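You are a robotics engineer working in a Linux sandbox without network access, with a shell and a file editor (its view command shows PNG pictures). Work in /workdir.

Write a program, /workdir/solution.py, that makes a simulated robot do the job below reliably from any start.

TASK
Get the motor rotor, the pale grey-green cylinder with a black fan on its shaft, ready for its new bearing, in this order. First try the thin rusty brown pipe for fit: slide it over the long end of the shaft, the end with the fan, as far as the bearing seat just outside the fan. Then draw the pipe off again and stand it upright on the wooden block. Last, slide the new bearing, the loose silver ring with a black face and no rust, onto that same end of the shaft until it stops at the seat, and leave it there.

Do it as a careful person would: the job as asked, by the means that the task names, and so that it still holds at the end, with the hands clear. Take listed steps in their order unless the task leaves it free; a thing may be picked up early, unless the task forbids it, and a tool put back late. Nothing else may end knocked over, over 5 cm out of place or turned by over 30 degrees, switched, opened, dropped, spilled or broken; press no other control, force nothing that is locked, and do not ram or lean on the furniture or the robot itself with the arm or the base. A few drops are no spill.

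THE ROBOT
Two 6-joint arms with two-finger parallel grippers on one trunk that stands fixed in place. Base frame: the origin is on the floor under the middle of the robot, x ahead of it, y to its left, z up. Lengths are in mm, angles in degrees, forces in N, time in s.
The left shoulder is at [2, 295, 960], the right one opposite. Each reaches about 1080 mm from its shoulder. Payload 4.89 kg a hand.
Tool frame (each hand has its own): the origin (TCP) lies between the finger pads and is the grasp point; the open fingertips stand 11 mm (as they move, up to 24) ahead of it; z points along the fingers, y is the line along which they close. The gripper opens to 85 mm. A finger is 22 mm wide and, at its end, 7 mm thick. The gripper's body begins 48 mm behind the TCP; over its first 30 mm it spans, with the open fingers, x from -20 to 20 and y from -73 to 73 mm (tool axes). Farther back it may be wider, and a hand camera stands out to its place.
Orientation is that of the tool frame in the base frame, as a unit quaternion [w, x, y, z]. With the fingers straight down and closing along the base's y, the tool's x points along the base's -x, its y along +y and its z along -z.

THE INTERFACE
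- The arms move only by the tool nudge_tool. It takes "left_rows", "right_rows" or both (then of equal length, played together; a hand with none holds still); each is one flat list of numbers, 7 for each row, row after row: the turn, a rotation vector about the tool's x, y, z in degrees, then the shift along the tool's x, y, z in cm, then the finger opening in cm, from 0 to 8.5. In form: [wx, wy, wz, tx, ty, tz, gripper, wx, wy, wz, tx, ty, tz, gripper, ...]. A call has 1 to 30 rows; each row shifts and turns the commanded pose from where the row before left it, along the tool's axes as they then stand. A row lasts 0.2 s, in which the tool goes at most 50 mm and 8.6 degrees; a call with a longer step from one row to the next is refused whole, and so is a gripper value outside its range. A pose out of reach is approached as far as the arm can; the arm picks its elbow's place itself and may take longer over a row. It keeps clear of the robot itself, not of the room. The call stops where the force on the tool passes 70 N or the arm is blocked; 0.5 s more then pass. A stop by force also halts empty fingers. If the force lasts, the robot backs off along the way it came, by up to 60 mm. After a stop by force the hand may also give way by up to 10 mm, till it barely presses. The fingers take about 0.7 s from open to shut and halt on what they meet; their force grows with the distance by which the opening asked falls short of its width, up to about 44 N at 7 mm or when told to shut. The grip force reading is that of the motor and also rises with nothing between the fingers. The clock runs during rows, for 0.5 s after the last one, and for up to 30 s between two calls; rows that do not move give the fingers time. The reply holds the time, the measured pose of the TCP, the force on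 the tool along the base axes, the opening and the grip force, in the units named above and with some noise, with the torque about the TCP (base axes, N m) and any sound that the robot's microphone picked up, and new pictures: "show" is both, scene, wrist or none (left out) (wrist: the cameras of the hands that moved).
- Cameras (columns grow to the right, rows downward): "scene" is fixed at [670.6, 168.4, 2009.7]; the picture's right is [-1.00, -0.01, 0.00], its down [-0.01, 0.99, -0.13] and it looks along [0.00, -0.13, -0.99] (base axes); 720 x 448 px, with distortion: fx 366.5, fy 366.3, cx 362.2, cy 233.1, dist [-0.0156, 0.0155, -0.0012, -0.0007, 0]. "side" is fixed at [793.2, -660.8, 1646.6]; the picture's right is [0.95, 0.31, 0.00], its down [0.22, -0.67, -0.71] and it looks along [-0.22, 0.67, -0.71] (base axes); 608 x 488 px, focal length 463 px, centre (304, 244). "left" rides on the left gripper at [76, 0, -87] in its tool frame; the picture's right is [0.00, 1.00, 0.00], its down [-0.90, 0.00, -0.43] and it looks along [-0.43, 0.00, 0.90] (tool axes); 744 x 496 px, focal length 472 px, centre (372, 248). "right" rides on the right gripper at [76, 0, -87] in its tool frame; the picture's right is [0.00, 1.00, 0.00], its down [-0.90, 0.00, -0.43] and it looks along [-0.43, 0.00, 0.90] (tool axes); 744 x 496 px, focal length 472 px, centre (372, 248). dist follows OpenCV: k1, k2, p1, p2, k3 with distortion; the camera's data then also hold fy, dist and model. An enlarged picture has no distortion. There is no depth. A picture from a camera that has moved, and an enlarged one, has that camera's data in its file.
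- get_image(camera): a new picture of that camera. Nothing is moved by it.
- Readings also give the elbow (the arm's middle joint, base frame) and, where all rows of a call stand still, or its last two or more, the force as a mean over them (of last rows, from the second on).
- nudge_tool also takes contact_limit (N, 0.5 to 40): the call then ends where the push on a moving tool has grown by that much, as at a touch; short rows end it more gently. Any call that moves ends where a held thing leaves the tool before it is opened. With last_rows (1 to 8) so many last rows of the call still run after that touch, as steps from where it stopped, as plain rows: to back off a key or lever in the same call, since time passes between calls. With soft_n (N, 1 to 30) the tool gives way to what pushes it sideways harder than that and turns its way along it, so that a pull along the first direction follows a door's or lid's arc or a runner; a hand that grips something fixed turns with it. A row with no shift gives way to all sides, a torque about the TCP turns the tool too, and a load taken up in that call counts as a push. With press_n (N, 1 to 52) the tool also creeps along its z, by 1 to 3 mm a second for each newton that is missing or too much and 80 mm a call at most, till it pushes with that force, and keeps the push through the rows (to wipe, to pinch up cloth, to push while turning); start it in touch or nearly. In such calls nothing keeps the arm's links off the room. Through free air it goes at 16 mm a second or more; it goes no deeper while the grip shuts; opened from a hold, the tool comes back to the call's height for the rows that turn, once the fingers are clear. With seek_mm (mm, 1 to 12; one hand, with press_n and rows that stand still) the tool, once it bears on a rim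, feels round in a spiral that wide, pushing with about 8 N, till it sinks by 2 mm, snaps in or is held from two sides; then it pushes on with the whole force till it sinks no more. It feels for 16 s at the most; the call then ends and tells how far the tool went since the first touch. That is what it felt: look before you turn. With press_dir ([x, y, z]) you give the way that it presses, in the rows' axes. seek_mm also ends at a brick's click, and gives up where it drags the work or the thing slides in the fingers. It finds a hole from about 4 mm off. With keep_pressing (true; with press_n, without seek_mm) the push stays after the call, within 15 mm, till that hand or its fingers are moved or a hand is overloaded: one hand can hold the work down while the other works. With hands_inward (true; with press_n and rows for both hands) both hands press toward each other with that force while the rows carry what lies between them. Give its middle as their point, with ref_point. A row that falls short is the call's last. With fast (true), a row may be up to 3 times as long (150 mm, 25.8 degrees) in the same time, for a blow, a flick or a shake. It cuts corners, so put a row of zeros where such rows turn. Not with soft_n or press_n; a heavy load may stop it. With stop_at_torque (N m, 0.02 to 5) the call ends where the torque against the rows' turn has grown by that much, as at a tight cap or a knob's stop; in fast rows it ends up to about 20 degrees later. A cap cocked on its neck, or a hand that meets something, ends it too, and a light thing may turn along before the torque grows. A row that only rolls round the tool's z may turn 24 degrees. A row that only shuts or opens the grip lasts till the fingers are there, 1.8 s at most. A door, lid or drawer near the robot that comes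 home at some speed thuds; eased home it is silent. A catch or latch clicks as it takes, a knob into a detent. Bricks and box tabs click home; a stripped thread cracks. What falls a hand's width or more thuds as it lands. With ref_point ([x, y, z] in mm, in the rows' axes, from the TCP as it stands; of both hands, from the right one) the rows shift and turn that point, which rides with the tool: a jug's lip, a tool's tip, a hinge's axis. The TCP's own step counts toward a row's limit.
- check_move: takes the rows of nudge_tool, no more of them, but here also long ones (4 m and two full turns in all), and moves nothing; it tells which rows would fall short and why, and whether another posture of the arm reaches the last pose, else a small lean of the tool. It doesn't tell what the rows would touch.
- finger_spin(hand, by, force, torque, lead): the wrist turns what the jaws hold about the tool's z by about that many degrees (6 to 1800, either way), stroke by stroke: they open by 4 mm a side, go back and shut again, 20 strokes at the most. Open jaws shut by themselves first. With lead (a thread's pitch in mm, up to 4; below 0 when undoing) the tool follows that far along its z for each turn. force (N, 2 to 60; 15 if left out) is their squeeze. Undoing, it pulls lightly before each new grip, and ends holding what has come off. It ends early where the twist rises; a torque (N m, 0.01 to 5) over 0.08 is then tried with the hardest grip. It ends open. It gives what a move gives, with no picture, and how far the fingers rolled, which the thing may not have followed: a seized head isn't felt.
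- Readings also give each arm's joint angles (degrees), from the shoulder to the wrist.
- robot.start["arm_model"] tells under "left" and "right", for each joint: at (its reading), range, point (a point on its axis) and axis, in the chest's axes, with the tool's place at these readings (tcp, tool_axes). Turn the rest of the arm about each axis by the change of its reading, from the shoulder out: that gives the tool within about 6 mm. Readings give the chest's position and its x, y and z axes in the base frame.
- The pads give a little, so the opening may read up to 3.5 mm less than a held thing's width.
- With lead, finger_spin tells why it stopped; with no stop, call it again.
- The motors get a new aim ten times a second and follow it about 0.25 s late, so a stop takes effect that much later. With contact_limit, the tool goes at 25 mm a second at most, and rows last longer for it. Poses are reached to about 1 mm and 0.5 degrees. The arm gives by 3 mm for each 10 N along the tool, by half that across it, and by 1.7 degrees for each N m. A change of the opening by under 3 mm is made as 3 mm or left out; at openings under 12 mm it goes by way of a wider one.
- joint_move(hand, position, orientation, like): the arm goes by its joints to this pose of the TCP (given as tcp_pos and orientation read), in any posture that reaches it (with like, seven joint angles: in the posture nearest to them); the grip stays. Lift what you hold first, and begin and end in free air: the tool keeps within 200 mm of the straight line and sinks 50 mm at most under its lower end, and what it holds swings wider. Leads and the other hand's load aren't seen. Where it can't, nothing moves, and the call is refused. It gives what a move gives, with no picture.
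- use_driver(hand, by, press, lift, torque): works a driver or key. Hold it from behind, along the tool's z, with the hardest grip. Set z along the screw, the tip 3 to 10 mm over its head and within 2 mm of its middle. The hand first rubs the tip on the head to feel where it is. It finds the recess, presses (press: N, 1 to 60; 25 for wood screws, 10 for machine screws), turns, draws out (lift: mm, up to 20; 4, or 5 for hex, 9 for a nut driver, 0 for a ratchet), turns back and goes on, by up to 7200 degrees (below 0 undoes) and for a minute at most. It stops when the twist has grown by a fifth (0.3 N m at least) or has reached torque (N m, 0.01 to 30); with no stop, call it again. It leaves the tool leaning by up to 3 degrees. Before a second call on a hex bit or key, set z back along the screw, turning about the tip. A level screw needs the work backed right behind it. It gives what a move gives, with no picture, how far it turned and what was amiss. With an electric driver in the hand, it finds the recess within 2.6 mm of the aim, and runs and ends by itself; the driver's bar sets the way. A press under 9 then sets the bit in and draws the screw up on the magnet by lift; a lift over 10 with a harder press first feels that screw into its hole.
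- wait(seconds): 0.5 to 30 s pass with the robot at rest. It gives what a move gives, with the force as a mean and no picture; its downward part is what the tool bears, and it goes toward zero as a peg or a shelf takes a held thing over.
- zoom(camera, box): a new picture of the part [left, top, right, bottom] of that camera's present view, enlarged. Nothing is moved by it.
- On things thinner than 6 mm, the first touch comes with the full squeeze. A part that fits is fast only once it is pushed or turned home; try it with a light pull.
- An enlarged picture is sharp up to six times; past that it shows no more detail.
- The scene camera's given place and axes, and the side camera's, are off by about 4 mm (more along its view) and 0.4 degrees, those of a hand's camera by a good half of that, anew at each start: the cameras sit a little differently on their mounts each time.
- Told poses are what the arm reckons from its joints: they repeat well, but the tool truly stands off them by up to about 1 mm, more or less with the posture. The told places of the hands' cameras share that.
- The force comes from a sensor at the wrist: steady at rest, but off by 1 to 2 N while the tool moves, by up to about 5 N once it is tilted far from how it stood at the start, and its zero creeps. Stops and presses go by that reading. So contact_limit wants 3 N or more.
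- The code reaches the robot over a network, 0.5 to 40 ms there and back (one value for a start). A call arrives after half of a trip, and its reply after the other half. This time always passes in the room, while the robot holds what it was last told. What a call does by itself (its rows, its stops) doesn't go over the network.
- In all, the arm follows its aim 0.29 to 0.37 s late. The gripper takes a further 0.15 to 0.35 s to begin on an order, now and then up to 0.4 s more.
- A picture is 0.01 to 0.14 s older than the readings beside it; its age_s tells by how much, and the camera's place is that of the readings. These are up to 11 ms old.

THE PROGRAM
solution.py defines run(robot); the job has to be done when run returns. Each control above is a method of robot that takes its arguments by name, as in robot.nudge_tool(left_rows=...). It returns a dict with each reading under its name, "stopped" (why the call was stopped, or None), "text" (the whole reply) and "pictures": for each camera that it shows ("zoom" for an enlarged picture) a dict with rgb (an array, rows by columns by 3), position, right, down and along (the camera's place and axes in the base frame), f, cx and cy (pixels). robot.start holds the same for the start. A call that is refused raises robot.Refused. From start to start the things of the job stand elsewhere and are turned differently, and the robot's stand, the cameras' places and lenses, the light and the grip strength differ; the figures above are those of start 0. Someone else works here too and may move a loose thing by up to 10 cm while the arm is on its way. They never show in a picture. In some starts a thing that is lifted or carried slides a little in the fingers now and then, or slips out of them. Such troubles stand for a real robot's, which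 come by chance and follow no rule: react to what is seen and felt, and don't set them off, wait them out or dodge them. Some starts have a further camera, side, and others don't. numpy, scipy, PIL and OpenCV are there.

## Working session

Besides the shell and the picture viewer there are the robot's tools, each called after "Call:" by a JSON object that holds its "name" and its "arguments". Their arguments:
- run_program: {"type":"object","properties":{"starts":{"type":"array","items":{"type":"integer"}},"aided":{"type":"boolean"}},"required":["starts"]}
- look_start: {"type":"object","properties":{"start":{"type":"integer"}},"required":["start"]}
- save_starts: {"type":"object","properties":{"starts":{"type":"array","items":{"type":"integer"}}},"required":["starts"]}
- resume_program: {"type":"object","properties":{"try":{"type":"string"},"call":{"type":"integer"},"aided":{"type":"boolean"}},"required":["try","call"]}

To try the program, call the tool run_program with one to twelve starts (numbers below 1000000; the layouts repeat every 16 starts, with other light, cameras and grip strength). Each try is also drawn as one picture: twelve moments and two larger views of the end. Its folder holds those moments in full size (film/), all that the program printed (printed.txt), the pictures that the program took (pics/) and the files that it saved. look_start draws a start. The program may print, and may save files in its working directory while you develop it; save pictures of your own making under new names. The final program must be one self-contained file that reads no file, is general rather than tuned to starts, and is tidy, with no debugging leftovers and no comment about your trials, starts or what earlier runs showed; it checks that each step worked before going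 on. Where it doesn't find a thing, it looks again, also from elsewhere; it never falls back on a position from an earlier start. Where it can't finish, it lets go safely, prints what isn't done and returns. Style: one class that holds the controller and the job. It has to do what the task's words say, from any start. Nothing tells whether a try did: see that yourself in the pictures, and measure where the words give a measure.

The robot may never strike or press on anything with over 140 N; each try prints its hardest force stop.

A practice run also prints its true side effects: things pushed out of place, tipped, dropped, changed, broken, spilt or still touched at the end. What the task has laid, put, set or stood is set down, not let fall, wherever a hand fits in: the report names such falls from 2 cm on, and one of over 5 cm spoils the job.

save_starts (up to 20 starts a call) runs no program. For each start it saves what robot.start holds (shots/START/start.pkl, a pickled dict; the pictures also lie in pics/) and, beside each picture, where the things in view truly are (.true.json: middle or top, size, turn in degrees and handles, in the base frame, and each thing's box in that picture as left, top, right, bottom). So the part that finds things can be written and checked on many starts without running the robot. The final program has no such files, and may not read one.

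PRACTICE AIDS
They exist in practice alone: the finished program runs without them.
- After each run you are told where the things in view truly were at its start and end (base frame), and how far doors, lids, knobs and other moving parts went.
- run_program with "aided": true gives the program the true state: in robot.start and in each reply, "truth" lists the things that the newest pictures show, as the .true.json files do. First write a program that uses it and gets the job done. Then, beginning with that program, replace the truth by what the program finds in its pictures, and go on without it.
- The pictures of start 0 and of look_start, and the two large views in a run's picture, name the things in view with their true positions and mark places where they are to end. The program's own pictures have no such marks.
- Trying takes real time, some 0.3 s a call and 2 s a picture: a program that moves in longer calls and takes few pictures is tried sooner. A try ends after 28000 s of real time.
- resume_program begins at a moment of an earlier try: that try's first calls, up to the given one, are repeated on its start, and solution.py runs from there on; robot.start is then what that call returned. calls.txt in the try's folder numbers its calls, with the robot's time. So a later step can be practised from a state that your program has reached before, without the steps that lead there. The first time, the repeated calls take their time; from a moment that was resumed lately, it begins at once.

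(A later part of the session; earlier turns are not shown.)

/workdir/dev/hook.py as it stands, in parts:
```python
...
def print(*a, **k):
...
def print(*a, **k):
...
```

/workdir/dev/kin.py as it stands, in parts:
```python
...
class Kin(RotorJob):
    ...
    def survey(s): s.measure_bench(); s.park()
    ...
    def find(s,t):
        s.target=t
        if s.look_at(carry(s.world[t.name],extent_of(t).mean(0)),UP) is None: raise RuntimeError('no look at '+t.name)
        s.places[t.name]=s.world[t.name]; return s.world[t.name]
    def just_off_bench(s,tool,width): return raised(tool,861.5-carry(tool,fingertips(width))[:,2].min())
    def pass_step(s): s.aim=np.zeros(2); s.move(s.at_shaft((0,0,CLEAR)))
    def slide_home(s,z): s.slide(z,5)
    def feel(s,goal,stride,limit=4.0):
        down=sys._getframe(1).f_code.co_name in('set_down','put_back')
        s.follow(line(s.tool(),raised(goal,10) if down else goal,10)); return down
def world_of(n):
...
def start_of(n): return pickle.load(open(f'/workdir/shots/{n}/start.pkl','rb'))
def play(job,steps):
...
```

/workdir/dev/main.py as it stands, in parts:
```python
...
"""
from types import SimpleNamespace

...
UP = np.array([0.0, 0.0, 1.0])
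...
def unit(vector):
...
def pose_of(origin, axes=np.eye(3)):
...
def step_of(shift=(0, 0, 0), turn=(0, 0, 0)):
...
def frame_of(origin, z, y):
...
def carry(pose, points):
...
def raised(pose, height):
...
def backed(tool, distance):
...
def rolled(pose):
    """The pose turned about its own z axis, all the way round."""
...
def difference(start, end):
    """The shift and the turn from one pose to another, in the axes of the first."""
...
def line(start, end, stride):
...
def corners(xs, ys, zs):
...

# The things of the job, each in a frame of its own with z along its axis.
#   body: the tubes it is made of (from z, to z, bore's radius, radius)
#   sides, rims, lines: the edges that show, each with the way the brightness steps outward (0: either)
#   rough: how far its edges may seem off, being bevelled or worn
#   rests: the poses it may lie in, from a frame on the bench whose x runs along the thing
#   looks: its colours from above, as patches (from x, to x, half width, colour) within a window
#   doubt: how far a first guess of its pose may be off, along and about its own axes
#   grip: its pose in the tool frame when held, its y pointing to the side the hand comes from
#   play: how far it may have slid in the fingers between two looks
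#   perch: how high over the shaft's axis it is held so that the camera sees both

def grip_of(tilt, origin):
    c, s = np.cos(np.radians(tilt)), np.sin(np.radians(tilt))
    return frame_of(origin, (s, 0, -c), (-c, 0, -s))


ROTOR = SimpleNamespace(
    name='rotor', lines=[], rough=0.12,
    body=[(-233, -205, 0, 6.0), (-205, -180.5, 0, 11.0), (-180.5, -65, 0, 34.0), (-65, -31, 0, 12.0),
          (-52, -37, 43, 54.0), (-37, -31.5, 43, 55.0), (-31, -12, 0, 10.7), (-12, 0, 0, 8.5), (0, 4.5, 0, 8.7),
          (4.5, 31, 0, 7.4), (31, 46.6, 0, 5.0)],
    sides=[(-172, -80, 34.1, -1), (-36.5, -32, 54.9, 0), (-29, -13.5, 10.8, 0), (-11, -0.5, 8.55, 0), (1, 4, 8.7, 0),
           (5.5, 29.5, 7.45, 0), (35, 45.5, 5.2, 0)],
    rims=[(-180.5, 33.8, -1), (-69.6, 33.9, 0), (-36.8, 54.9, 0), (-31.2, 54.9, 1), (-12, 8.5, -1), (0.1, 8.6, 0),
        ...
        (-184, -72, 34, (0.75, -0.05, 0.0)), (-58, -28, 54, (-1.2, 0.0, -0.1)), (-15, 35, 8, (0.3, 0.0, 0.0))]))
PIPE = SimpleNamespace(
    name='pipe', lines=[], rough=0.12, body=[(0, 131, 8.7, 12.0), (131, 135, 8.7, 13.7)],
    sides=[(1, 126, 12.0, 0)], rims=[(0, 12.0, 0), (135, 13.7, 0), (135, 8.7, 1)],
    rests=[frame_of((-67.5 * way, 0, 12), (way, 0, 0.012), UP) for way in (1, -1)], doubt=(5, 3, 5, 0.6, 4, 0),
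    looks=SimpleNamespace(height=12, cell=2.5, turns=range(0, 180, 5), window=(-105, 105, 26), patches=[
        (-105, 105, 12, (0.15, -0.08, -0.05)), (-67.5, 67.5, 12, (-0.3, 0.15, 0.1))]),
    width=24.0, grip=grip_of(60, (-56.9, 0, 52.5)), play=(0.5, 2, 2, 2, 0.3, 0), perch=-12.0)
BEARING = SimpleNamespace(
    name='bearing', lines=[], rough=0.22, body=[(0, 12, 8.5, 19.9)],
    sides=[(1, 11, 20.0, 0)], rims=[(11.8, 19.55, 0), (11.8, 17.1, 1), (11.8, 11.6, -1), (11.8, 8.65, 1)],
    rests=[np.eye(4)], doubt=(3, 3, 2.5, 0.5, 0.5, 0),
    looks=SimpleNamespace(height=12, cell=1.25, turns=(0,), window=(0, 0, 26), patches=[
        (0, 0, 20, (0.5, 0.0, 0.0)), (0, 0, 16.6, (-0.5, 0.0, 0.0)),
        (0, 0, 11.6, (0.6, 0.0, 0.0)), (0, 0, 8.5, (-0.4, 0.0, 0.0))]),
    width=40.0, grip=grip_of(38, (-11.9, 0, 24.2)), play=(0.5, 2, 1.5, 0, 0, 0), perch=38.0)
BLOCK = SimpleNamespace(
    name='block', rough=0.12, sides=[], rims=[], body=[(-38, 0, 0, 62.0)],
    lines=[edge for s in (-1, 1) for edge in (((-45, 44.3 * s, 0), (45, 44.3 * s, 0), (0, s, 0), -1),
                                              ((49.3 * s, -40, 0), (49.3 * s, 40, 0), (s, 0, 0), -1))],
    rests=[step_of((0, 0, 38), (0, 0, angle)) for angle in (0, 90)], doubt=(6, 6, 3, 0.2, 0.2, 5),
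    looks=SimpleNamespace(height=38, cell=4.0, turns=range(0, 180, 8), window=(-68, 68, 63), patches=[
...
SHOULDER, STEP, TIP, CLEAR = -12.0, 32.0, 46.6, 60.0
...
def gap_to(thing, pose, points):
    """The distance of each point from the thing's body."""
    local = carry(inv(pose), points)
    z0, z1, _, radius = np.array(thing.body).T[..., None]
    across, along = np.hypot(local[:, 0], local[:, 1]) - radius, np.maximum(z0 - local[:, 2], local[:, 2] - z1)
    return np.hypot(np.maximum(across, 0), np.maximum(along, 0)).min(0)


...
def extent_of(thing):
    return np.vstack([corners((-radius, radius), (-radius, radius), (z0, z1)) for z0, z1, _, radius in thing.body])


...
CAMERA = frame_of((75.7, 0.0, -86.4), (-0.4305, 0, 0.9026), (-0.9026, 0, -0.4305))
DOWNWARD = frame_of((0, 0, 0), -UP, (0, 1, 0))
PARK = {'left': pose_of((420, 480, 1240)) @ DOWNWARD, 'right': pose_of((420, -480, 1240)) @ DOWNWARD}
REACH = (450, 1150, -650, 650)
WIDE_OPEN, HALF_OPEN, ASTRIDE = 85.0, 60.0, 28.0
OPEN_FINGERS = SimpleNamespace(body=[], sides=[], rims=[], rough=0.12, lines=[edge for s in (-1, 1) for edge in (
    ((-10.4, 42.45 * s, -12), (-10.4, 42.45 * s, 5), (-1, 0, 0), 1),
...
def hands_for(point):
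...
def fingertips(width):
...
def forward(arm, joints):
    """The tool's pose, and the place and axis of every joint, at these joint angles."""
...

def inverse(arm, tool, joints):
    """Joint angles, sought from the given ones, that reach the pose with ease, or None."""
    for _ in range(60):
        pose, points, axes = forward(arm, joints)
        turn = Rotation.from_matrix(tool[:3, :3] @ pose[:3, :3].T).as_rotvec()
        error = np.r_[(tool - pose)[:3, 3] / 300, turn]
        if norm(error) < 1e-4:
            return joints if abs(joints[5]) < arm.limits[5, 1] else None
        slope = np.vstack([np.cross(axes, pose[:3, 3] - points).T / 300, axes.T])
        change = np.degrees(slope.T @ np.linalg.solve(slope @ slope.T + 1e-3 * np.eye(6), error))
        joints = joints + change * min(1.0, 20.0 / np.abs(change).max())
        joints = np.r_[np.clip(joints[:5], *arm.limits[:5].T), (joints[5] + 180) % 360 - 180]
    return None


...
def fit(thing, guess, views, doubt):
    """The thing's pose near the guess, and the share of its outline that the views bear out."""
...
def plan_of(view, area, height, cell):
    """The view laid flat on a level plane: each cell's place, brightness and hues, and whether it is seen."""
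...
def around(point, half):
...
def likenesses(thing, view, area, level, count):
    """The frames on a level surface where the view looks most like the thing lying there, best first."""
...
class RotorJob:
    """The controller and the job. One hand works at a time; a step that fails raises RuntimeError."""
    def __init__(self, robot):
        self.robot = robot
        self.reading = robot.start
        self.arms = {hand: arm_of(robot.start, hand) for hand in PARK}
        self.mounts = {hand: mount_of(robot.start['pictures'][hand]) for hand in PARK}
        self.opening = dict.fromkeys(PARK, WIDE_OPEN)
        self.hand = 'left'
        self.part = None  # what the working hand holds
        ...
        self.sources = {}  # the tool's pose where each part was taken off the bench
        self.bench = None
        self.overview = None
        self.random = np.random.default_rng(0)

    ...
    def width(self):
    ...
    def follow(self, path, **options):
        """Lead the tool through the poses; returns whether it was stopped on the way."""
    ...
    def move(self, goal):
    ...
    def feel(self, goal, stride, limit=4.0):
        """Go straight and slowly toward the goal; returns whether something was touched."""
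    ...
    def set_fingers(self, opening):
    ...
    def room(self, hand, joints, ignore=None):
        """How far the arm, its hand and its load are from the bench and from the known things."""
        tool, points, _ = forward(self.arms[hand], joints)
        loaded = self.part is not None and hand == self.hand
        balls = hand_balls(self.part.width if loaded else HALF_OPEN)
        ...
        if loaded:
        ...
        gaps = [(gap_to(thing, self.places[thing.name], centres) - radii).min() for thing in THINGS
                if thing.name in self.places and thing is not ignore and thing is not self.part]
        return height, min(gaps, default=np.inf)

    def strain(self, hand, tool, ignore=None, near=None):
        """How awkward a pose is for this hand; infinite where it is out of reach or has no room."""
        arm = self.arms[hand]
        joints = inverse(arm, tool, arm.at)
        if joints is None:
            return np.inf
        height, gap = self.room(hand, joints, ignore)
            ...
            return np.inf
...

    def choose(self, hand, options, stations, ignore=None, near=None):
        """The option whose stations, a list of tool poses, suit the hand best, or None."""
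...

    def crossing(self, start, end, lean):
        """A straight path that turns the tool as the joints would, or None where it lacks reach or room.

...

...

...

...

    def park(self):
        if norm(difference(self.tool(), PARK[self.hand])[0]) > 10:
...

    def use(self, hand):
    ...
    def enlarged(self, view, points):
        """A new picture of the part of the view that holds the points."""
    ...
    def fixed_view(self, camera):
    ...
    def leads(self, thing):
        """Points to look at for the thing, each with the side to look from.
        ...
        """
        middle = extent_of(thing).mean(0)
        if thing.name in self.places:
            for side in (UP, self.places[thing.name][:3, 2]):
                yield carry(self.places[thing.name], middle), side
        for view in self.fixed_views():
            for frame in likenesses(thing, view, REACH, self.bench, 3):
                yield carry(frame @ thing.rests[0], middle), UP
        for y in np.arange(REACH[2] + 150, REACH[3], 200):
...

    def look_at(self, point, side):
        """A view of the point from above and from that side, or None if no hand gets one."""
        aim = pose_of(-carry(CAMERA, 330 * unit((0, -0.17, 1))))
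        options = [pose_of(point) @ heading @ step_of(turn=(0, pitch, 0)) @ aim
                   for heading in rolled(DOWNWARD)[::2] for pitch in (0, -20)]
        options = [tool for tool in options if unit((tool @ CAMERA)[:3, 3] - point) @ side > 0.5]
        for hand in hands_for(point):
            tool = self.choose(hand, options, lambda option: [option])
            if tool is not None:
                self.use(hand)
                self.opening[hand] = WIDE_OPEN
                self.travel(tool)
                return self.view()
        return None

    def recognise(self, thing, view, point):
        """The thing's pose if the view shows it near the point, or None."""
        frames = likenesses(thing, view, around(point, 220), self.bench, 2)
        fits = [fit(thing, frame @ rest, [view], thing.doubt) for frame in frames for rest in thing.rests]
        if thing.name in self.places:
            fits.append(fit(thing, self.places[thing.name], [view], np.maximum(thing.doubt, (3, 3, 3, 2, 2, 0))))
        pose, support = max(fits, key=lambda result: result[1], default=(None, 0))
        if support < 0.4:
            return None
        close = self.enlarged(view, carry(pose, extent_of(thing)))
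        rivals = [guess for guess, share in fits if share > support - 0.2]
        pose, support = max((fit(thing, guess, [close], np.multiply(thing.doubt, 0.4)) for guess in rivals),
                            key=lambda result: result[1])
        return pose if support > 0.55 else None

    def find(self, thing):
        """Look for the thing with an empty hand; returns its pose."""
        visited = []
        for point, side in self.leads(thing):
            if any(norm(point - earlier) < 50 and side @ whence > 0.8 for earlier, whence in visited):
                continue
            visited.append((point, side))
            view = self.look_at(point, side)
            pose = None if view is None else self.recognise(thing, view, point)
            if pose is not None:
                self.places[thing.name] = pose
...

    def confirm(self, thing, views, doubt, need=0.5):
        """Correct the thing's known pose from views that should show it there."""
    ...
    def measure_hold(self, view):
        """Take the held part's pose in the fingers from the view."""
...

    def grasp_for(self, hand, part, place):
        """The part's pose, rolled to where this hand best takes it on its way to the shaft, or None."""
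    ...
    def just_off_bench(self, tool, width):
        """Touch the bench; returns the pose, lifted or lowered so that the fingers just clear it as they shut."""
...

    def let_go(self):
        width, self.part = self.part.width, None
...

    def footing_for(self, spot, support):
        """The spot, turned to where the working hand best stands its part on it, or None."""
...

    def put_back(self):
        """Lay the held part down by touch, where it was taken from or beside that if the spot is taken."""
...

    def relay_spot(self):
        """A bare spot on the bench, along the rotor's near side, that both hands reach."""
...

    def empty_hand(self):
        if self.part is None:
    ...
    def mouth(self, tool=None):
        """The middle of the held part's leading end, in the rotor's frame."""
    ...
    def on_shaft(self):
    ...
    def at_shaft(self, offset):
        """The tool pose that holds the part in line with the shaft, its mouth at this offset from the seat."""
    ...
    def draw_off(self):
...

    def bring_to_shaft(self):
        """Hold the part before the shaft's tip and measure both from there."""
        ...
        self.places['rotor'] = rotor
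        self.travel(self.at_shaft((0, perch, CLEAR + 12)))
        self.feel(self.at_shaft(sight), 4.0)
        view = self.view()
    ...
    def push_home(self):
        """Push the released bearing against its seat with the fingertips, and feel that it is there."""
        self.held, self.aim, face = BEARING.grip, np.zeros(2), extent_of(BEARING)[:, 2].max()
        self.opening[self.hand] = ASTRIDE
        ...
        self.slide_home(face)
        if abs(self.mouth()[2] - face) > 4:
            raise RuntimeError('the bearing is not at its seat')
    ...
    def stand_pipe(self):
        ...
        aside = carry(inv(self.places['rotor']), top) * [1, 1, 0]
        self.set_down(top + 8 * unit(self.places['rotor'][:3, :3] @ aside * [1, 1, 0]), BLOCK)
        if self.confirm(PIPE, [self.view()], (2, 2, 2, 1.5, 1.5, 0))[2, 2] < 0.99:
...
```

```bash
cd /workdir; cat > /tmp/ed.py <<'E'
import re
s=open('/workdir/dev/main.py').read()
def rep(a,b,n=1):
    global s
    assert s.count(a)==n,(s.count(a),a)
    s=s.replace(a,b)
def between(a,b,new):
    global s
    i=s.index(a); j=s.index(b,i); s=s[:i]+new+s[j:]

between("# The things of the job, each","ROTOR = SimpleNamespace(",'''# The things of the job, each in a frame of its own with z along its axis.
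#   body: the tubes it is made of (from z, to z, bore's radius, radius), round a core of this half length and width
#   sides, rims, lines: the edges that show, each with the way the brightness steps outward (0: either)
#   rough: how far its edges may seem off, being bevelled or worn
#   rests: the poses it may lie in, from a frame on the bench whose x runs along the thing
#   props: how far the block may lift and pitch that frame
#   looks: its colours from above, as patches (from x, to x, half width, colour) within a window
#   doubt: how far a first guess of its pose may be off, along and about its own axes
#   grips: its poses in the tool frame when held, its y pointing to the hand; the first one is fit for the shaft
#   play: how far it may have slid in the fingers between two looks
#   perch: how high over the shaft's axis it is held so that the camera sees both

def thing_of(body=(), core=(0, 0), sides=(), rims=(), lines=(), rough=0.12, props=(), **more):
    return SimpleNamespace(body=body, core=core, sides=sides, rims=rims, lines=lines, rough=rough, props=props, **more)


def grip_of(tilt, station, depth):
    """The fingers are tilted so far from the thing's axis and point at this station of it, so deep ahead."""
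    c, s = np.cos(np.radians(tilt)), np.sin(np.radians(tilt))
    return frame_of((0, 0, depth), (s, 0, -c), (-c, 0, -s)) @ pose_of((0, 0, -station))


''')
rep("ROTOR = SimpleNamespace(\n    name='rotor', lines=[], rough=0.12,\n","ROTOR = thing_of(\n    name='rotor',\n")
rep("PIPE = SimpleNamespace(\n    name='pipe', lines=[], rough=0.12, body","PIPE = thing_of(\n    name='pipe', body")
rep("    rests=[frame_of((-67.5 * way, 0, 12), (way, 0, 0.012), UP) for way in (1, -1)], doubt=(5, 3, 5, 0.6, 4, 0),\n",
    "    rests=[frame_of((-67.5 * way, 0, 12), (way, 0, 0.012), UP) for way in (1, -1)],\n    props=[(38, 0), (23, 20), (23, -20)], doubt=(5, 3, 5, 0.6, 4, 0),\n")
rep("    width=24.0, grip=grip_of(60, (-56.9, 0, 52.5)), play=(0.5, 2, 2, 2, 0.3, 0), perch=-12.0)",
    "    grips=[grip_of(60, 65.7, 19.6)] + [grip_of(75, station, 17.3) @ end for station in (68, 88, 106, 120)\n"
    "                                       for end in (np.eye(4), step_of((0, 0, 135), (0, 180, 0)))],\n"
    "    width=24.0, play=(0.5, 2, 2, 2, 0.3, 0), perch=-12.0)")
rep("BEARING = SimpleNamespace(\n    name='bearing', lines=[], rough","BEARING = thing_of(\n    name='bearing', rough")
rep("    rests=[np.eye(4)], doubt=","    rests=[np.eye(4)], props=[(38, 0)], doubt=")
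rep("    width=40.0, grip=grip_of(38, (-11.9, 0, 24.2)), play","    grips=[grip_of(38, 19.3, 9.0)], width=40.0, play")
rep("BLOCK = SimpleNamespace(\n    name='block', rough=0.12, sides=[], rims=[], body=[(-38, 0, 0, 62.0)],","BLOCK = thing_of(\n    name='block', body=[(-38, 0, 0, 0)], core=(50, 45),")
rep("""    across, along = np.hypot(local[:, 0], local[:, 1]) - radius, np.maximum(z0 - local[:, 2], local[:, 2] - z1)
""","""    across = norm(np.maximum(np.abs(local[:, :2]) - thing.core, 0), axis=1) - radius
    along = np.maximum(z0 - local[:, 2], local[:, 2] - z1)
""")
rep("""    return np.vstack([corners((-radius, radius), (-radius, radius), (z0, z1)) for z0, z1, _, radius in thing.body])
""","""    return np.vstack([corners(*np.outer(np.add(thing.core, radius), (-1, 1)), (z0, z1))
                      for z0, z1, _, radius in thing.body])


def middle_of(thing, pose):
    return carry(pose, (0, 0, (thing.body[0][0] + thing.body[-1][1]) / 2))
""")
rep("WIDE_OPEN, HALF_OPEN, ASTRIDE = 85.0, 60.0, 28.0\nOPEN_FINGERS = SimpleNamespace(body=[], sides=[], rims=[], rough=0.12, lines=[","WIDE_OPEN, HALF_OPEN, ASTRIDE = 85.0, 56.0, 28.0\nOPEN_FINGERS = thing_of(lines=[")
rep('''def inverse(arm, tool, joints):
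    """Joint angles, sought from the given ones, that reach the pose with ease, or None."""
''','''def inverse(arm, tool, joints, slack=0.0):
    """Joint angles, sought from the given ones, that reach the pose with ease, or None."""
    limits = arm.limits + [-slack, slack]
''')
rep("abs(joints[5]) < arm.limits[5, 1]","abs(joints[5]) < limits[5, 1]")
rep("*arm.limits[:5].T)","*limits[:5].T)")
rep("""        self.bench = None
        self.overview""","""        self.bumps = []  # points where the fingers met something unknown
        self.bench = None
        self.overview""")
rep("loaded = self.part is not None and hand == self.hand","loaded = self.part is not None and self.part is not ignore")
rep("""        return height, min(gaps, default=np.inf)
""","""        gaps += [(norm(centres - bump, axis=1) - radii).min() for bump in self.bumps]
        return height, min(gaps, default=np.inf)
""")
rep("""        joints = inverse(arm, tool, arm.at)
        if joints is None:
            return np.inf""","""        joints = inverse(arm, tool, arm.at) if tool[2, 2] < -0.2 else None
        if joints is None:
            return np.inf""")
between("    def crossing(self","    def park(self",'''    def pivot(self):
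        """The point that a way is laid for, in the tool frame: the leading end of the load, or the TCP."""
        return np.zeros(3) if self.part is None else self.held[:3, 3]

    def crossing(self, start, end, lean, bow):
        """A path that turns the tool as the joints would, or None where it lacks reach or room.

        Midway the tool leans outward, which lengthens the arm's reach; toward its end the path bows to the robot.
        """
        arm = self.arms[self.hand]
        first, last = inverse(arm, start, self.joints(self.hand), 8.0), inverse(arm, end, arm.at)
        if first is None or last is None:
            return None
        here, there = carry(start, self.pivot()), carry(end, self.pivot())
        outward = unit(((here + there) / 2 - arm.points[0]) * [1, 1, 0])

        def pose_at(t):
            turned = step_of(turn=np.cross(outward, UP) * lean * np.sin(np.pi * t))
            turned = turned @ forward(arm, first + t * (last - first))[0]
            place = here + t * (there - here) - outward * bow * np.sin(np.pi * t ** 2)
            return pose_of(place, turned[:3, :3]) @ pose_of(-self.pivot())

        swing = sum(norm(difference(pose_at(t), pose_at(t + 0.2))[1]) for t in np.linspace(0, 0.8, 5))
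        path, joints = [], first
        for t in np.linspace(0, 1, int(max(norm(there - here) / 22, swing / 6.5)) + 2):
            path.append(pose_at(t))
            joints = inverse(arm, path[-1], joints, 8.0 * (1 - t))
            if joints is None or min(np.subtract(self.room(self.hand, joints), (30, 12))) < 0:
                return None
        return path

    def route(self, start, goal):
        """Poses that lead up, across as low as there is room, and down to the goal, or None."""
        heights = [carry(pose, self.pivot())[2] for pose in (start, goal)]
        manners = [(0, 0), (30, 0)] + [(0, 20), (0, 40)] * (self.part is not None)
        for level in min(heights) + np.r_[0:100:10, 100:350:25]:
            ends = [raised(pose, max(level - height, 0)) for pose, height in zip((start, goal), heights)]
            for lean, bow in manners:
                path = self.crossing(*ends, lean, bow)
                if path:
                    return [start, *path, goal]
        return None

    def travel(self, goal):
        """Go to the goal by a free way, slowly with a load; only the empty hand may go round by its parking place."""
        poses = self.route(self.tool(), goal)
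        if poses is None and self.part is None and goal is not PARK[self.hand]:
            self.park()
            poses = self.route(self.tool(), goal)
        if poses is None:
            raise RuntimeError('there is no free way for the hand')
        stride = 30.0 if self.part is None else 16.0
        stopped = self.follow([pose for start, end in zip(poses, poses[1:]) for pose in line(start, end, stride)])
        shift, turn = difference(self.tool(), goal)
        if stopped or norm(shift) > 8 or norm(turn) > 3:
            raise RuntimeError('the hand did not get where it was sent')

    def back_away(self):
        """Draw a low hand back along its fingers, as far as the arm does so with ease."""
        goals = [backed(self.tool(), distance) for distance in (70, 50, 30)]
        goals = [goal for goal in goals if inverse(self.arms[self.hand], goal, self.joints(self.hand)) is not None]
        if goals and self.tool()[2, 3] < self.bench + 180:
            self.feel(goals[0], 5.0, 12.0)

''')
rep("""        middle = extent_of(thing).mean(0)
        if thing.name""","""        if thing.name""")
rep("yield carry(self.places[thing.name], middle), side","yield middle_of(thing, self.places[thing.name]), side")
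rep("yield carry(frame @ thing.rests[0], middle), UP","yield middle_of(thing, frame @ thing.rests[0]), UP")
between("    def look_at(self","    def confirm(self",'''    def look_at(self, point, side):
        """A view of the point from above and from that side, each time another, or None if no hand gets one."""
        aim = pose_of(-carry(CAMERA, 330 * unit((0, -0.17, 1))))
        headings = rolled(DOWNWARD @ step_of(turn=(0, 0, self.random.uniform(0, 45))))[::3]
        options = [pose_of(point) @ heading @ step_of(turn=(0, pitch, 0)) @ aim
                   for heading in headings for pitch in (0, -20)]
        options = [tool for tool in options if unit((tool @ CAMERA)[:3, 3] - point) @ side > 0.5]
        for hand in hands_for(point):
            tool = self.choose(hand, options, lambda option: [option])
            if tool is not None:
                self.use(hand)
                self.opening[hand] = WIDE_OPEN
                self.travel(tool)
                return self.view()
        return None

    def guesses(self, thing, view, point):
        """Poses that the view suggests for the thing near the point, each with its doubt."""
        block, loose = self.places.get('block'), np.maximum(thing.doubt, (4, 4, 4, 5, 4, 0))
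        for frame in likenesses(thing, view, around(point, 220), self.bench, 2):
            yield from ((frame @ rest, thing.doubt) for rest in thing.rests)
            ray = (view.pose - frame)[:3, 3]
            for lift, pitch in thing.props if block is not None and norm((frame - block)[:2, 3]) < 140 else ():
                propped = pose_of(ray * lift / ray[2]) @ frame @ step_of(turn=(0, pitch, 0))
                yield from ((propped @ rest, loose) for rest in thing.rests)
        if thing.name in self.places:
            last = self.places[thing.name]
            yield last, loose
            if thing.props and block is not None and norm((last - block)[:2, 3]) < 60:
                yield raised(last, (block - last)[2, 3]), loose

    def recognise(self, thing, view, point):
        """The likeliest pose of the thing near the point and its support, or None for the pose."""
        fits = [(*fit(thing, guess, [view], doubt), doubt) for guess, doubt in self.guesses(thing, view, point)]
        pose, support, _ = max(fits, key=lambda result: result[1], default=(None, 0, None))
        if support < 0.4:
            return None, 0
        close = self.enlarged(view, carry(pose, extent_of(thing)))
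        return max((fit(thing, guess, [close], np.multiply(doubt, 0.4))
                    for guess, share, doubt in fits if share > support - 0.2), key=lambda result: result[1])

    def find(self, thing):
        """Look for the thing with an empty hand, twice where a first look leaves doubt; returns its pose."""
        visited = []
        for point, side in self.leads(thing):
            if any(norm(point - earlier) < 50 and side @ whence > 0.8 for earlier, whence in visited):
                continue
            visited.append((point, side))
            for last_look in (False, True):
                view = self.look_at(point, side)
                pose, support = (None, 0) if view is None else self.recognise(thing, view, point)
                if pose is None:
                    break
                off_centre, point = norm((middle_of(thing, pose) - point)[:2]) > 70, middle_of(thing, pose)
                if support > 0.55 and (last_look or not off_centre):
                    self.places[thing.name] = pose
                    return pose
        raise RuntimeError(f'the {thing.name} was not found')

''')
between("    def grasp_for(self","    def let_go(self",'''    def grasp_for(self, hand, part, place, grip):
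        """The part's pose, rolled to where this hand best takes it on its way to the shaft, or None."""
        def stations(option):
            tool = option @ inv(grip)
            return [tool, backed(tool, 60), raised(tool, 60)]
        arm = self.arms[hand]
        at_work = inverse(arm, self.places['rotor'] @ inv(grip), arm.at) if hand == 'right' else None
        return self.choose(hand, rolled(place), stations, part, at_work)

    def pick(self, part, hands, grips):
        """Take the part from its known place with the first of the hands and grips that can; returns the grip."""
        for hand, grip in product(hands, grips):
            place = self.grasp_for(hand, part, self.places[part.name], grip)
            if place is not None:
                break
        else:
            self.bumps = []
            raise RuntimeError(f'the {part.name} is out of reach')
        self.use(hand)
        self.opening[hand], self.places[part.name] = HALF_OPEN, place
        self.travel(backed(place @ inv(grip), 60))
        if not self.close_on(part, self.confirm(part, [self.view()], part.doubt) @ inv(grip)):
            self.set_fingers(HALF_OPEN)
            self.bumps += list(carry(self.tool(), fingertips(HALF_OPEN)))
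            raise RuntimeError(f'the fingers did not get round the {part.name}')
        self.part, self.held, self.bumps = part, grip, []
        self.lift()
        self.measure_hold(self.view())
        return grip

    def close_on(self, part, tool):
        """Feel the way to the tool pose and shut the fingers; returns whether they hold the part.

        Near the bench they touch it first, so as to just clear it as they shut.
        """
        lowest = carry(tool, fingertips(part.width))[:, 2].min()
        lying = lowest < self.bench + 8
        above = raised(tool, 6 * lying)
        self.move(backed(above, 45))
        if self.feel(above, 4.0):
            return False
        if lying:
            met = self.feel(raised(tool, -20), 1.5)
            touched = carry(self.tool(), fingertips(self.width()))[:, 2].min()
            if not met or abs(touched - self.bench) > 7:
                return False
            self.sources[part.name] = raised(tool, touched + 1.5 - lowest)
            self.move(self.sources[part.name])
        self.set_fingers(0.0)
        return abs(self.width() - part.width) < 3

    def lift(self):
        """Take the held part off the shaft, or raise it after dragging it from under whatever overhangs it."""
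        if self.on_shaft():
            return self.draw_off()
        tool = self.tool()
        drags = [length * heading[:3, 0] for length in (25, 50, 75) for heading in rolled(np.eye(4))[::2]]
        for drag in [np.zeros(3), *drags]:
            way = [drag * share + 5 * UP for share in (0.4, 0.7, 1) if drag.any()]
            way += [drag + height * UP for height in (20, 45, 70)]
            if all(self.strain(self.hand, pose_of(shift) @ tool) < np.inf for shift in way):
                if drag.any() and self.feel(pose_of(drag) @ tool, 4.0, 6.0):
                    break
                return self.move(raised(self.tool(), 45))
        part = self.part
        self.let_go()
        raise RuntimeError(f'the {part.name} is hemmed in')

''')
rep("from types import SimpleNamespace","from itertools import product\nfrom types import SimpleNamespace")
between("    def footing_for(self","    def put_back(self",'''    def footing_for(self, place, support):
        """The held part's pose, rolled to where the working hand best sets it down there, or None."""
        def stations(option):
            tool = raised(option, 4) @ inv(self.held)
            return [tool, raised(tool, 45), backed(tool, 70)]
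        return self.choose(self.hand, rolled(place), stations, support)

    def set_down(self, place, support=None):
        """Bring the held part to rest at this pose, by touch."""
        part, footing = self.part, self.footing_for(place, support)
        if footing is None:
            raise RuntimeError(f'there is no way to set the {part.name} down')
        self.travel(raised(footing, 25) @ inv(self.held))
        self.measure_hold(self.view())
        self.move(raised(footing, 16) @ inv(self.held))
        touched = self.feel(raised(footing, -12) @ inv(self.held), 1.5)
        if not touched or self.places[part.name][2, 3] > footing[2, 3] + 12:
            raise RuntimeError(f'the {part.name} found no footing where it should')
        self.places[part.name][2, 3] = footing[2, 3]
        self.let_go()

''')
between("    def relay_spot(self","    def empty_hand(self",'''    def handy_place(self):
        """A pose on bare bench, along the rotor's near side, from which the right hand can take the held part."""
        part, rotor, view = self.part, self.places['rotor'], self.fixed_view('scene')
        across = unit(np.cross(UP, rotor[:3, 2]))
        beside = pose_of(-120 * np.sign(across @ rotor[:3, 3]) * across) @ rotor
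        spots = [np.r_[carry(beside, (0, 0, station))[:2], self.bench] for station in range(-130, -400, -40)]
        spots.sort(key=lambda spot: plan_of(view, around(spot, 35), self.bench, 5.0).image[..., 0].std() > 0.1)
        for spot in spots:
            place = frame_of(spot, UP, across) @ part.rests[0]
            footings = self.grasp_for('right', part, place, part.grips[0]), self.footing_for(place, None)
            if all(footing is not None for footing in footings):
                return place
        raise RuntimeError(f'there is no handy place for the {part.name}')

    def take(self, part):
        """Get the part from its known place into the right hand, in the grip that is fit for the shaft."""
        grip = self.pick(part, hands_for(self.places[part.name][:3, 3]), part.grips)
        if self.hand == 'left' or grip is not part.grips[0]:
            self.set_down(self.handy_place())
            self.pick(part, ['right'], part.grips[:1])

''')
rep("""        self.travel(self.at_shaft((0, perch, CLEAR + 12)))
""","""        self.carry_level(self.at_shaft((0, perch, CLEAR + 12)))
""")
rep('''    def bring_to_shaft(self):''','''    def carry_level(self, goal):
        """Carry a part that would roll if it fell on its edge flat, and tip it only at the goal."""
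        if self.part is BEARING:
            flat = pose_of(carry(goal, self.pivot()), (self.tool() @ self.held)[:3, :3])
            ready = inverse(self.arms['right'], goal, self.joints('right'))
            waiting = self.choose('right', [pose @ inv(self.held) for pose in rolled(flat)], lambda tool: [tool],
                                  near=ready)
            if waiting is not None:
                self.travel(waiting)
        self.travel(goal)

    def bring_to_shaft(self):''')
rep("BEARING.grip, np.zeros(2)","BEARING.grips[0], np.zeros(2)")
rep("if abs(self.mouth()[2] - face) > 4:","if self.mouth()[2] > face + 2.5:")
rep("self.set_down(top + 8 * unit(self.places['rotor'][:3, :3] @ aside * [1, 1, 0]), BLOCK)","self.set_down(pose_of(top + 8 * unit(self.places['rotor'][:3, :3] @ aside * [1, 1, 0])), BLOCK)")
open('/workdir/dev/main.py','w').write(s)
E
python3 /tmp/ed.py && python3 - <<'E'
s=open('/workdir/dev/kin.py').read()
s=s.replace("carry(s.world[t.name],extent_of(t).mean(0))","middle_of(t,s.world[t.name])")
s=s.replace("    def just_off_bench(s,tool,width): return raised(tool,861.5-carry(tool,fingertips(width))[:,2].min())\n","""    def close_on(s,part,tool):
        low=carry(tool,fingertips(part.width))[:,2].min()
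        if low<868: tool=s.sources[part.name]=raised(tool,861.5-low)
        s.move(tool); s.set_fingers(0.0); return True
""")
s=s.replace("s.follow(line(s.tool(),raised(goal,10) if down else goal,10))","s.follow(line(s.tool(),raised(goal,12) if down else goal,10))")
open('/workdir/dev/kin.py','w').write(s)
E
time OMP_NUM_THREADS=1 python3 dev/kin.py 0 1 2 3 4 5 6 7 8 9 10 11 12 13 14 15
```

```text
0 ok t=138 pr n=86 high=32 top=93 from=[696.   1.] | bl n=56 high=0 top=45 from=[799. 443.] | br n=57 high=40 top=110 from=[720. -57.] []
1 ok t=137 pr n=83 high=30 top=93 from=[646.   1.] | bl n=58 high=0 top=45 from=[896. 423.] | br n=55 high=43 top=110 from=[670. -57.] []
2 ok t=137 pr n=83 high=30 top=93 from=[646.   1.] | bl n=60 high=0 top=45 from=[754. 488.] | br n=56 high=43 top=110 from=[670. -57.] []
3 ok t=139 pr n=85 high=32 top=93 from=[696.   0.] | bl n=48 high=0 top=45 from=[926. 313.] | br n=57 high=40 top=110 from=[720. -57.] []
4 ok t=132 pr n=71 high=17 top=93 from=[696. -50.] | bl n=42 high=0 top=45 from=[671. 242.] | br n=55 high=39 top=110 from=[ 720. -107.] []
5 ok t=135 pr n=72 high=18 top=93 from=[746.  50.] | bl n=52 high=0 top=45 from=[785. 459.] | br n=54 high=35 top=111 from=[770.  -7.] []
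6 ok t=131 pr n=70 high=17 top=93 from=[696. -50.] | bl n=40 high=0 top=45 from=[735. 225.] | br n=55 high=39 top=110 from=[ 720. -107.] []
7 ok t=133 pr n=83 high=30 top=93 from=[646.   0.] | bl n=38 high=0 top=45 from=[664. 268.] | br n=56 high=43 top=110 from=[670. -57.] []
8 ok t=136 pr n=70 high=17 top=93 from=[746. -50.] | bl n=62 high=0 top=45 from=[784. 487.] | br n=54 high=36 top=111 from=[ 770. -107.] []
9 ok t=135 pr n=85 high=32 top=93 from=[696.   0.] | bl n=42 high=0 top=45 from=[698. 314.] | br n=57 high=40 top=110 from=[720. -57.] []
10 ok t=136 pr n=86 high=32 top=93 from=[696.  50.] | bl n=42 high=0 top=45 from=[702. 365.] | br n=57 high=40 top=110 from=[720.  -7.] []
11 ok t=136 pr n=85 high=32 top=93 from=[696.   0.] | bl n=44 high=0 top=45 from=[866. 291.] | br n=57 high=40 top=110 from=[720. -57.] []
12 ok t=134 pr n=70 high=17 top=93 from=[696. -50.] | bl n=50 high=0 top=45 from=[830. 326.] | br n=55 high=39 top=110 from=[ 720. -107.] []
13 ok t=137 pr n=85 high=32 top=93 from=[696.   0.] | bl n=54 high=0 top=45 from=[784. 430.] | br n=57 high=40 top=110 from=[720. -57.] []
14 ok t=139 pr n=85 high=32 top=93 from=[696.   1.] | bl n=56 high=0 top=45 from=[942. 399.] | br n=57 high=40 top=110 from=[720. -57.] []
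15 ok t=137 pr n=86 high=32 top=93 from=[696.   1.] | bl n=44 high=0 top=45 from=[896. 281.] | br n=57 high=40 top=110 from=[720. -57.] []
real	1m1.509s
user	1m1.354s
sys	0m0.072s
```

```bash
cd /workdir; cat > dev/t19.py <<'E'
from kin import *
for n in map(int,sys.argv[1:]):
    job=Kin(start_of(n),world_of(n)); seat=job.world['rotor'][:3,3]*[1,1,0]+[0,0,860]
    T=RotorJob.travel
    def travel(s,goal):
        k=len(s.carried); T(s,goal)
        if len(s.carried)>k:
            c=s.carried[k:]; print(c[0][0],c[0][1],len(c),' '.join('(%d,%d,%d|%.1f)'%(*(x[2]-seat),x[3]) for x in c[::max(len(c)//9,1)]), 'q',s.joints(s.hand).round())
    Kin.travel=travel
    print(n,play(job,['survey','try_pipe','stand_pipe','fit_bearing']))
E
cd dev; OMP_NUM_THREADS=1 python3 t19.py 0 5 7
```

```text
pipe right 30 (-144,185,55|0.0) (-129,157,56|0.0) (-117,127,56|0.0) (-108,97,57|0.0) (-101,66,58|0.1) (-94,35,59|0.1) (-85,4,59|0.1) (-69,-22,60|0.1) (-45,-47,61|0.1) (-9,-66,62|0.2) q [ -10.   36.   76.  122.   67. -104.]
pipe right 33 (0,-64,82|0.2) (-7,-67,93|0.1) (-18,-72,92|0.1) (-29,-78,93|0.1) (-40,-83,93|0.2) (-52,-88,93|0.3) (-63,-94,92|0.5) (-74,-99,93|0.7) (-85,-104,93|0.8) (-96,-110,92|1.0) (-107,-115,93|1.0) q [-18.  40.  64.  61.  44.  37.]
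bearing left 50 (-41,627,44|1.0) (-49,575,43|1.0) (-57,523,42|1.0) (-65,471,41|1.0) (-73,419,40|1.0) (-82,367,39|1.0) (-90,315,38|1.0) (-98,263,37|1.0) (-106,211,36|1.0) (-115,159,35|1.0) q [  37.   50.   60.  117.  128. -100.]
bearing right 26 (-119,128,54|1.0) (-114,119,67|1.0) (-104,101,71|1.0) (-96,82,75|1.0) (-90,62,79|1.0) (-85,42,83|1.0) (-81,21,87|1.0) (-76,1,91|1.0) (-68,-17,95|1.0) (-54,-33,99|1.0) (-33,-48,103|1.0) (-11,-58,107|1.0) (9,-65,109|1.0) q [  13.   43.   63.  119.  126. -111.]
bearing right 17 (9,-65,109|1.0) (9,-65,109|1.0) (9,-65,109|1.0) (9,-65,109|1.0) (9,-65,109|0.9) (9,-65,109|0.9) (9,-65,109|0.8) (9,-65,109|0.8) (9,-65,109|0.7) (9,-65,109|0.7) (9,-65,109|0.6) (9,-65,109|0.5) (9,-65,109|0.4) (9,-65,109|0.3) (9,-65,109|0.2) (9,-65,109|0.2) (9,-65,109|0.2) q [ -11.   52.   42.   73.   50. -100.]
0 ok
pipe right 30 (-144,185,55|0.0) (-129,157,56|0.0) (-117,127,56|0.0) (-108,97,57|0.0) (-100,65,58|0.1) (-93,34,59|0.1) (-84,3,59|0.1) (-68,-24,60|0.1) (-44,-48,61|0.1) (-9,-67,62|0.2) q [ -6.  44.  64. 119.  68. -99.]
pipe right 19 (0,-64,82|0.2) (-7,-67,93|0.2) (-21,-74,92|0.4) (-35,-81,93|0.6) (-50,-88,93|0.7) (-64,-94,93|0.9) (-79,-101,93|0.9) (-93,-108,93|1.0) (-107,-115,92|1.0) (-107,-115,63|1.0) q [  15.   34.  100.  184.  128. -153.]
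bearing left 46 (-104,594,44|1.0) (-106,541,43|1.0) (-108,488,42|1.0) (-110,435,41|1.0) (-111,382,40|1.0) (-113,329,39|1.0) (-115,276,38|1.0) (-116,223,37|1.0) (-118,170,35|1.0) (-119,128,24|1.0) q [  32.   51.   60.  121.  127. -106.]
bearing right 24 (-120,128,54|1.0) (-110,110,60|1.0) (-102,91,65|1.0) (-95,72,70|1.0) (-91,51,75|1.0) (-87,31,80|1.0) (-84,10,85|1.0) (-78,-9,90|1.0) (-69,-27,95|1.0) (-53,-42,101|1.0) (-30,-55,106|1.0) (0,-64,111|1.0) q [  15.   47.   58.  126.  122. -126.]
bearing right 16 (0,-64,111|1.0) (0,-64,111|1.0) (0,-64,111|1.0) (0,-64,111|1.0) (0,-64,111|0.9) (0,-64,111|0.9) (0,-64,111|0.8) (0,-64,111|0.8) (0,-64,111|0.7) (0,-64,111|0.6) (0,-64,111|0.5) (0,-64,111|0.4) (0,-64,111|0.4) (0,-64,111|0.3) (0,-64,111|0.2) (0,-64,111|0.2) q [  -7.   51.   47.   92.   48. -100.]
5 ok
pipe right 30 (-144,185,55|0.0) (-130,157,56|0.0) (-118,127,56|0.0) (-109,97,57|0.1) (-102,65,58|0.1) (-95,34,58|0.1) (-86,3,59|0.1) (-71,-24,60|0.1) (-47,-48,60|0.1) (-12,-67,61|0.2) q [ -10.   35.   73.  104.   70. -101.]
pipe right 31 (0,-64,82|0.2) (-7,-67,93|0.1) (-19,-73,92|0.1) (-31,-79,93|0.2) (-43,-85,92|0.3) (-55,-90,93|0.5) (-67,-96,93|0.7) (-79,-102,93|0.8) (-91,-107,93|0.9) (-103,-113,93|1.0) (-107,-115,63|1.0) q [-20.  33.  76.  64.  44.  36.]
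bearing left 32 (-126,453,44|1.0) (-125,420,43|1.0) (-124,388,42|1.0) (-124,355,41|1.0) (-123,323,40|1.0) (-122,290,39|1.0) (-122,258,38|1.0) (-121,225,37|1.0) (-121,193,36|1.0) (-120,160,35|1.0) (-120,128,35|1.0) q [ 39.  45.  69. 119. 128. -97.]
bearing right 26 (-119,128,59|1.0) (-114,119,76|1.0) (-104,100,79|1.0) (-96,81,82|1.0) (-90,62,86|1.0) (-85,41,89|1.0) (-81,21,92|1.0) (-76,1,95|1.0) (-67,-17,98|1.0) (-54,-34,102|1.0) (-33,-48,105|1.0) (-10,-58,107|1.0) (9,-65,109|1.0) q [ 15.  41.  63. 104. 128. -91.]
bearing right 16 (9,-65,109|1.0) (9,-65,109|1.0) (9,-65,109|1.0) (9,-65,109|1.0) (9,-65,109|0.9) (9,-65,109|0.9) (9,-65,109|0.8) (9,-65,109|0.8) (9,-65,109|0.7) (9,-65,109|0.6) (9,-65,109|0.5) (9,-65,109|0.4) (9,-65,109|0.3) (9,-65,109|0.3) (9,-65,109|0.2) (9,-65,109|0.2) q [ -11.   43.   58.   79.   51. -101.]
7 ok
```

```bash
cd /workdir; cat > dev/t20.py <<'E'
from kin import *
import time
seed=int(sys.argv[1]); rng=np.random.default_rng(seed); N=int(sys.argv[2]); part={'p':PIPE,'b':BEARING}[sys.argv[3]]
def gap(world,pose):
    b=np.array([[0,0,z,12] for z in np.linspace(6,129,30)]) if part is PIPE else np.array([[14*np.cos(a),14*np.sin(a),6,6] for a in np.linspace(0,6.28,16)])
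    c=carry(pose,b[:,:3]); return min((gap_to(t,world[t.name],c)-b[:,3]).min() for t in (ROTOR,BLOCK)+((PIPE,) if part is BEARING else ()))
bad=0
for k in range(N):
    n=rng.integers(16); w=world_of(n); seat=w['rotor'][:3,3]*[1,1,0]+[0,0,860]
    if part is BEARING: w['pipe']=pose_of(seat+[-107,-115,38])
    while 1:
        yaw=-90+rng.normal(0,12) if rng.random()<0.65 else rng.uniform(0,360)
        f=step_of(seat+[rng.uniform(-160,60),rng.uniform(-220,170),0],(0,0,yaw))
        if gap(w,f@part.rests[0])>0: break
    way=rng.choice([-1,1])
    for d in range(70):
        g=f@pose_of((0,way,0))
        if gap(w,g@part.rests[0])<0 or g[0,3]<seat[0]-170: break
        f=g
    w[part.name]=f@part.rests[0]
    job=Kin(start_of(n),w); job.survey(); job.find(BLOCK); job.find(ROTOR)
    if part is BEARING: job.find(PIPE)
    used=[]; P=RotorJob.pick
    def pick(s,p,h,g):
        r=P(s,p,h,g); used.append(s.hand[0]+str([i for i,x in enumerate(p.grips) if x is r][0])+'/%d'%norm((s.tool()-s.sources[p.name])[:2,3])); return r
    Kin.pick=pick; t=time.time()
    try: job.find(part); job.take(part); job.bring_to_shaft(); r='ok'
    except RuntimeError as e: r=str(e); bad+=1
    if r!='ok' or job.notes or len(sys.argv)>4: print(n,(f[:2,3]-seat[:2]).round(),'yaw',round((yaw+90+180)%360-180),'gap %.0f'%gap(w,f@part.rests[0]),used,r,job.notes[:1],'%.0fs'%(time.time()-t),flush=True)
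print('bad',bad,'of',N)
E
cd dev; (OMP_NUM_THREADS=1 timeout 560 python3 t20.py 1 40 p v > /tmp/a.txt &  OMP_NUM_THREADS=1 timeout 560 python3 t20.py 2 80 b > /tmp/b.txt; wait); cat /tmp/a.txt /tmp/b.txt
```

```text
7 [  1. -61.] yaw 142 gap 1 ['r2/25', 'r0/0'] ok [] 2s
13 [ -37. -206.] yaw -123 gap 1 ['r0/24'] ok [] 0s
13 [  83. -113.] yaw -9 gap 80 ['r0/0'] ok [] 1s
1 [-45. 164.] yaw -169 gap 1 ['r5/24', 'r0/0'] ok [] 2s
11 [-127.  -46.] yaw -84 gap 9 ['r7/0', 'r0/0'] ok [] 2s
7 [-57. 100.] yaw 0 gap 4 [] the pipe is out of reach [] 3s
1 [ -25. -130.] yaw 159 gap 1 [] the pipe is out of reach [] 4s
7 [-21. -81.] yaw 40 gap 3 ['r3/0', 'r0/0'] ok [] 1s
9 [-169.   40.] yaw 9 gap 39 ['r0/0'] ok [] 0s
7 [ -42. -180.] yaw 166 gap 0 ['r4/25', 'r0/0'] ok [] 2s
12 [-52.  50.] yaw 0 gap 1 [] the pipe is out of reach [] 3s
11 [-146.   65.] yaw -2 gap 61 ['r0/0'] ok [] 0s
8 [-47. 174.] yaw 5 gap 5 ['l8/25', 'r0/0'] ok [] 5s
1 [-170.   87.] yaw -8 gap 89 ['r0/0'] ok [] 0s
2 [-52.  39.] yaw 0 gap 1 [] the pipe is out of reach [] 3s
9 [-31. -88.] yaw 18 gap 1 [] the pipe is out of reach [] 4s
4 [  51. -196.] yaw 135 gap 85 ['r2/0', 'r0/0'] ok [] 2s
14 [-142.  177.] yaw -14 gap 94 ['r0/0'] ok [] 1s
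0 [-41. 159.] yaw 2 gap 1 [] the pipe is out of reach [] 4s
12 [-97. 178.] yaw -111 gap 0 ['r0/25'] ok [] 1s
6 [-131.  125.] yaw -43 gap 46 ['r0/0'] ok [] 0s
6 [-143.   73.] yaw 13 gap 70 ['r0/0'] ok [] 0s
8 [  42. -116.] yaw -6 gap 58 ['r0/0'] ok [] 1s
5 [119. -28.] yaw -15 gap 72 [] the pipe is out of reach [] 5s
8 [-95.  88.] yaw -65 gap 4 ['r0/25'] ok [] 1s
12 [ -34. -110.] yaw -4 gap 1 [] the pipe is out of reach [] 4s
6 [ -11. -251.] yaw 34 gap 28 ['r1/0', 'r0/0'] ok [] 2s
1 [ -31. -118.] yaw -8 gap 1 [] the pipe is out of reach [] 4s
10 [-135.   38.] yaw 7 gap 35 ['r0/0'] ok [] 0s
2 [-26. -85.] yaw -10 gap 0 [] the pipe is out of reach [] 4s
10 [-113.   91.] yaw 112 gap 17 ['r2/0', 'r0/0'] ok [] 2s
12 [-170.   92.] yaw -119 gap 59 ['r0/0'] ok [] 0s
0 [-88.  69.] yaw -21 gap 25 ['r5/0', 'r0/0'] ok [] 2s
14 [  54. -190.] yaw -29 gap 93 ['r0/0'] ok [] 1s
12 [ 42. -40.] yaw -7 gap 1 ['r5/25', 'r0/0'] ok [] 2s
15 [  93. -144.] yaw 6 gap 93 ['r1/25', 'r0/0'] ok ['IK fail travel<set_down [ 920.5 -311.8 1001. ]'] 2s
2 [-38. -12.] yaw 19 gap 1 [] the pipe is out of reach [] 4s
5 [ -20. -103.] yaw -16 gap 1 [] the pipe is out of reach [] 4s
15 [  15. -230.] yaw -20 gap 73 ['r0/0'] ok [] 0s
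8 [  59. -140.] yaw 0 gap 71 [] the pipe is out of reach [] 5s
bad 13 of 40
3 [106.  85.] yaw 2 gap 54 [] the bearing is out of reach [] 1s
7 [-16. -24.] yaw -7 gap 27 [] the bearing is out of reach [] 1s
0 [-43. -51.] yaw 14 gap 0 [] the bearing is out of reach [] 1s
8 [-43.  12.] yaw -8 gap 0 [] the bearing is out of reach [] 1s
0 [ 33. 119.] yaw -11 gap 0 [] the bearing is out of reach [] 1s
6 [32.  5.] yaw 106 gap 0 [] the bearing is out of reach [] 1s
2 [-28. -40.] yaw -9 gap 17 [] the bearing is out of reach [] 1s
14 [-45.  14.] yaw 3 gap 0 [] the bearing is out of reach [] 1s
13 [-42. 148.] yaw 1 gap 2 [] the bearing is out of reach [] 1s
14 [ -29. -141.] yaw -15 gap 1 [] the bearing is out of reach [] 1s
6 [ -29. -113.] yaw 10 gap 1 [] the bearing is out of reach [] 1s
12 [-43.  59.] yaw 7 gap 0 [] the bearing is out of reach [] 1s
8 [ 38. 143.] yaw -53 gap 0 [] the bearing is out of reach [] 1s
7 [-41. 152.] yaw -1 gap 1 [] the bearing is out of reach [] 1s
12 [112. 104.] yaw 5 gap 65 [] the bearing is out of reach [] 1s
9 [-37. 138.] yaw 14 gap 0 [] the bearing is out of reach [] 1s
13 [-44.  74.] yaw 163 gap 12 [] the bearing is out of reach [] 1s
10 [ -30. -157.] yaw -47 gap 0 [] the bearing is out of reach [] 1s
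8 [-53.  76.] yaw -13 gap 17 [] the bearing is out of reach [] 1s
11 [ 5. 63.] yaw -11 gap 0 [] the bearing is out of reach [] 1s
5 [ 35. 129.] yaw 3 gap 0 [] the bearing is out of reach [] 1s
6 [-20.   3.] yaw -124 gap 0 [] the bearing is out of reach [] 1s
0 [-44.  -3.] yaw -5 gap 11 [] the bearing is out of reach [] 1s
15 [-48. -26.] yaw -5 gap 24 [] the bearing is out of reach [] 1s
6 [-26. 102.] yaw -7 gap 0 [] the bearing is out of reach [] 1s
2 [-16. -29.] yaw 78 gap 32 [] the bearing is out of reach [] 1s
bad 26 of 80
```

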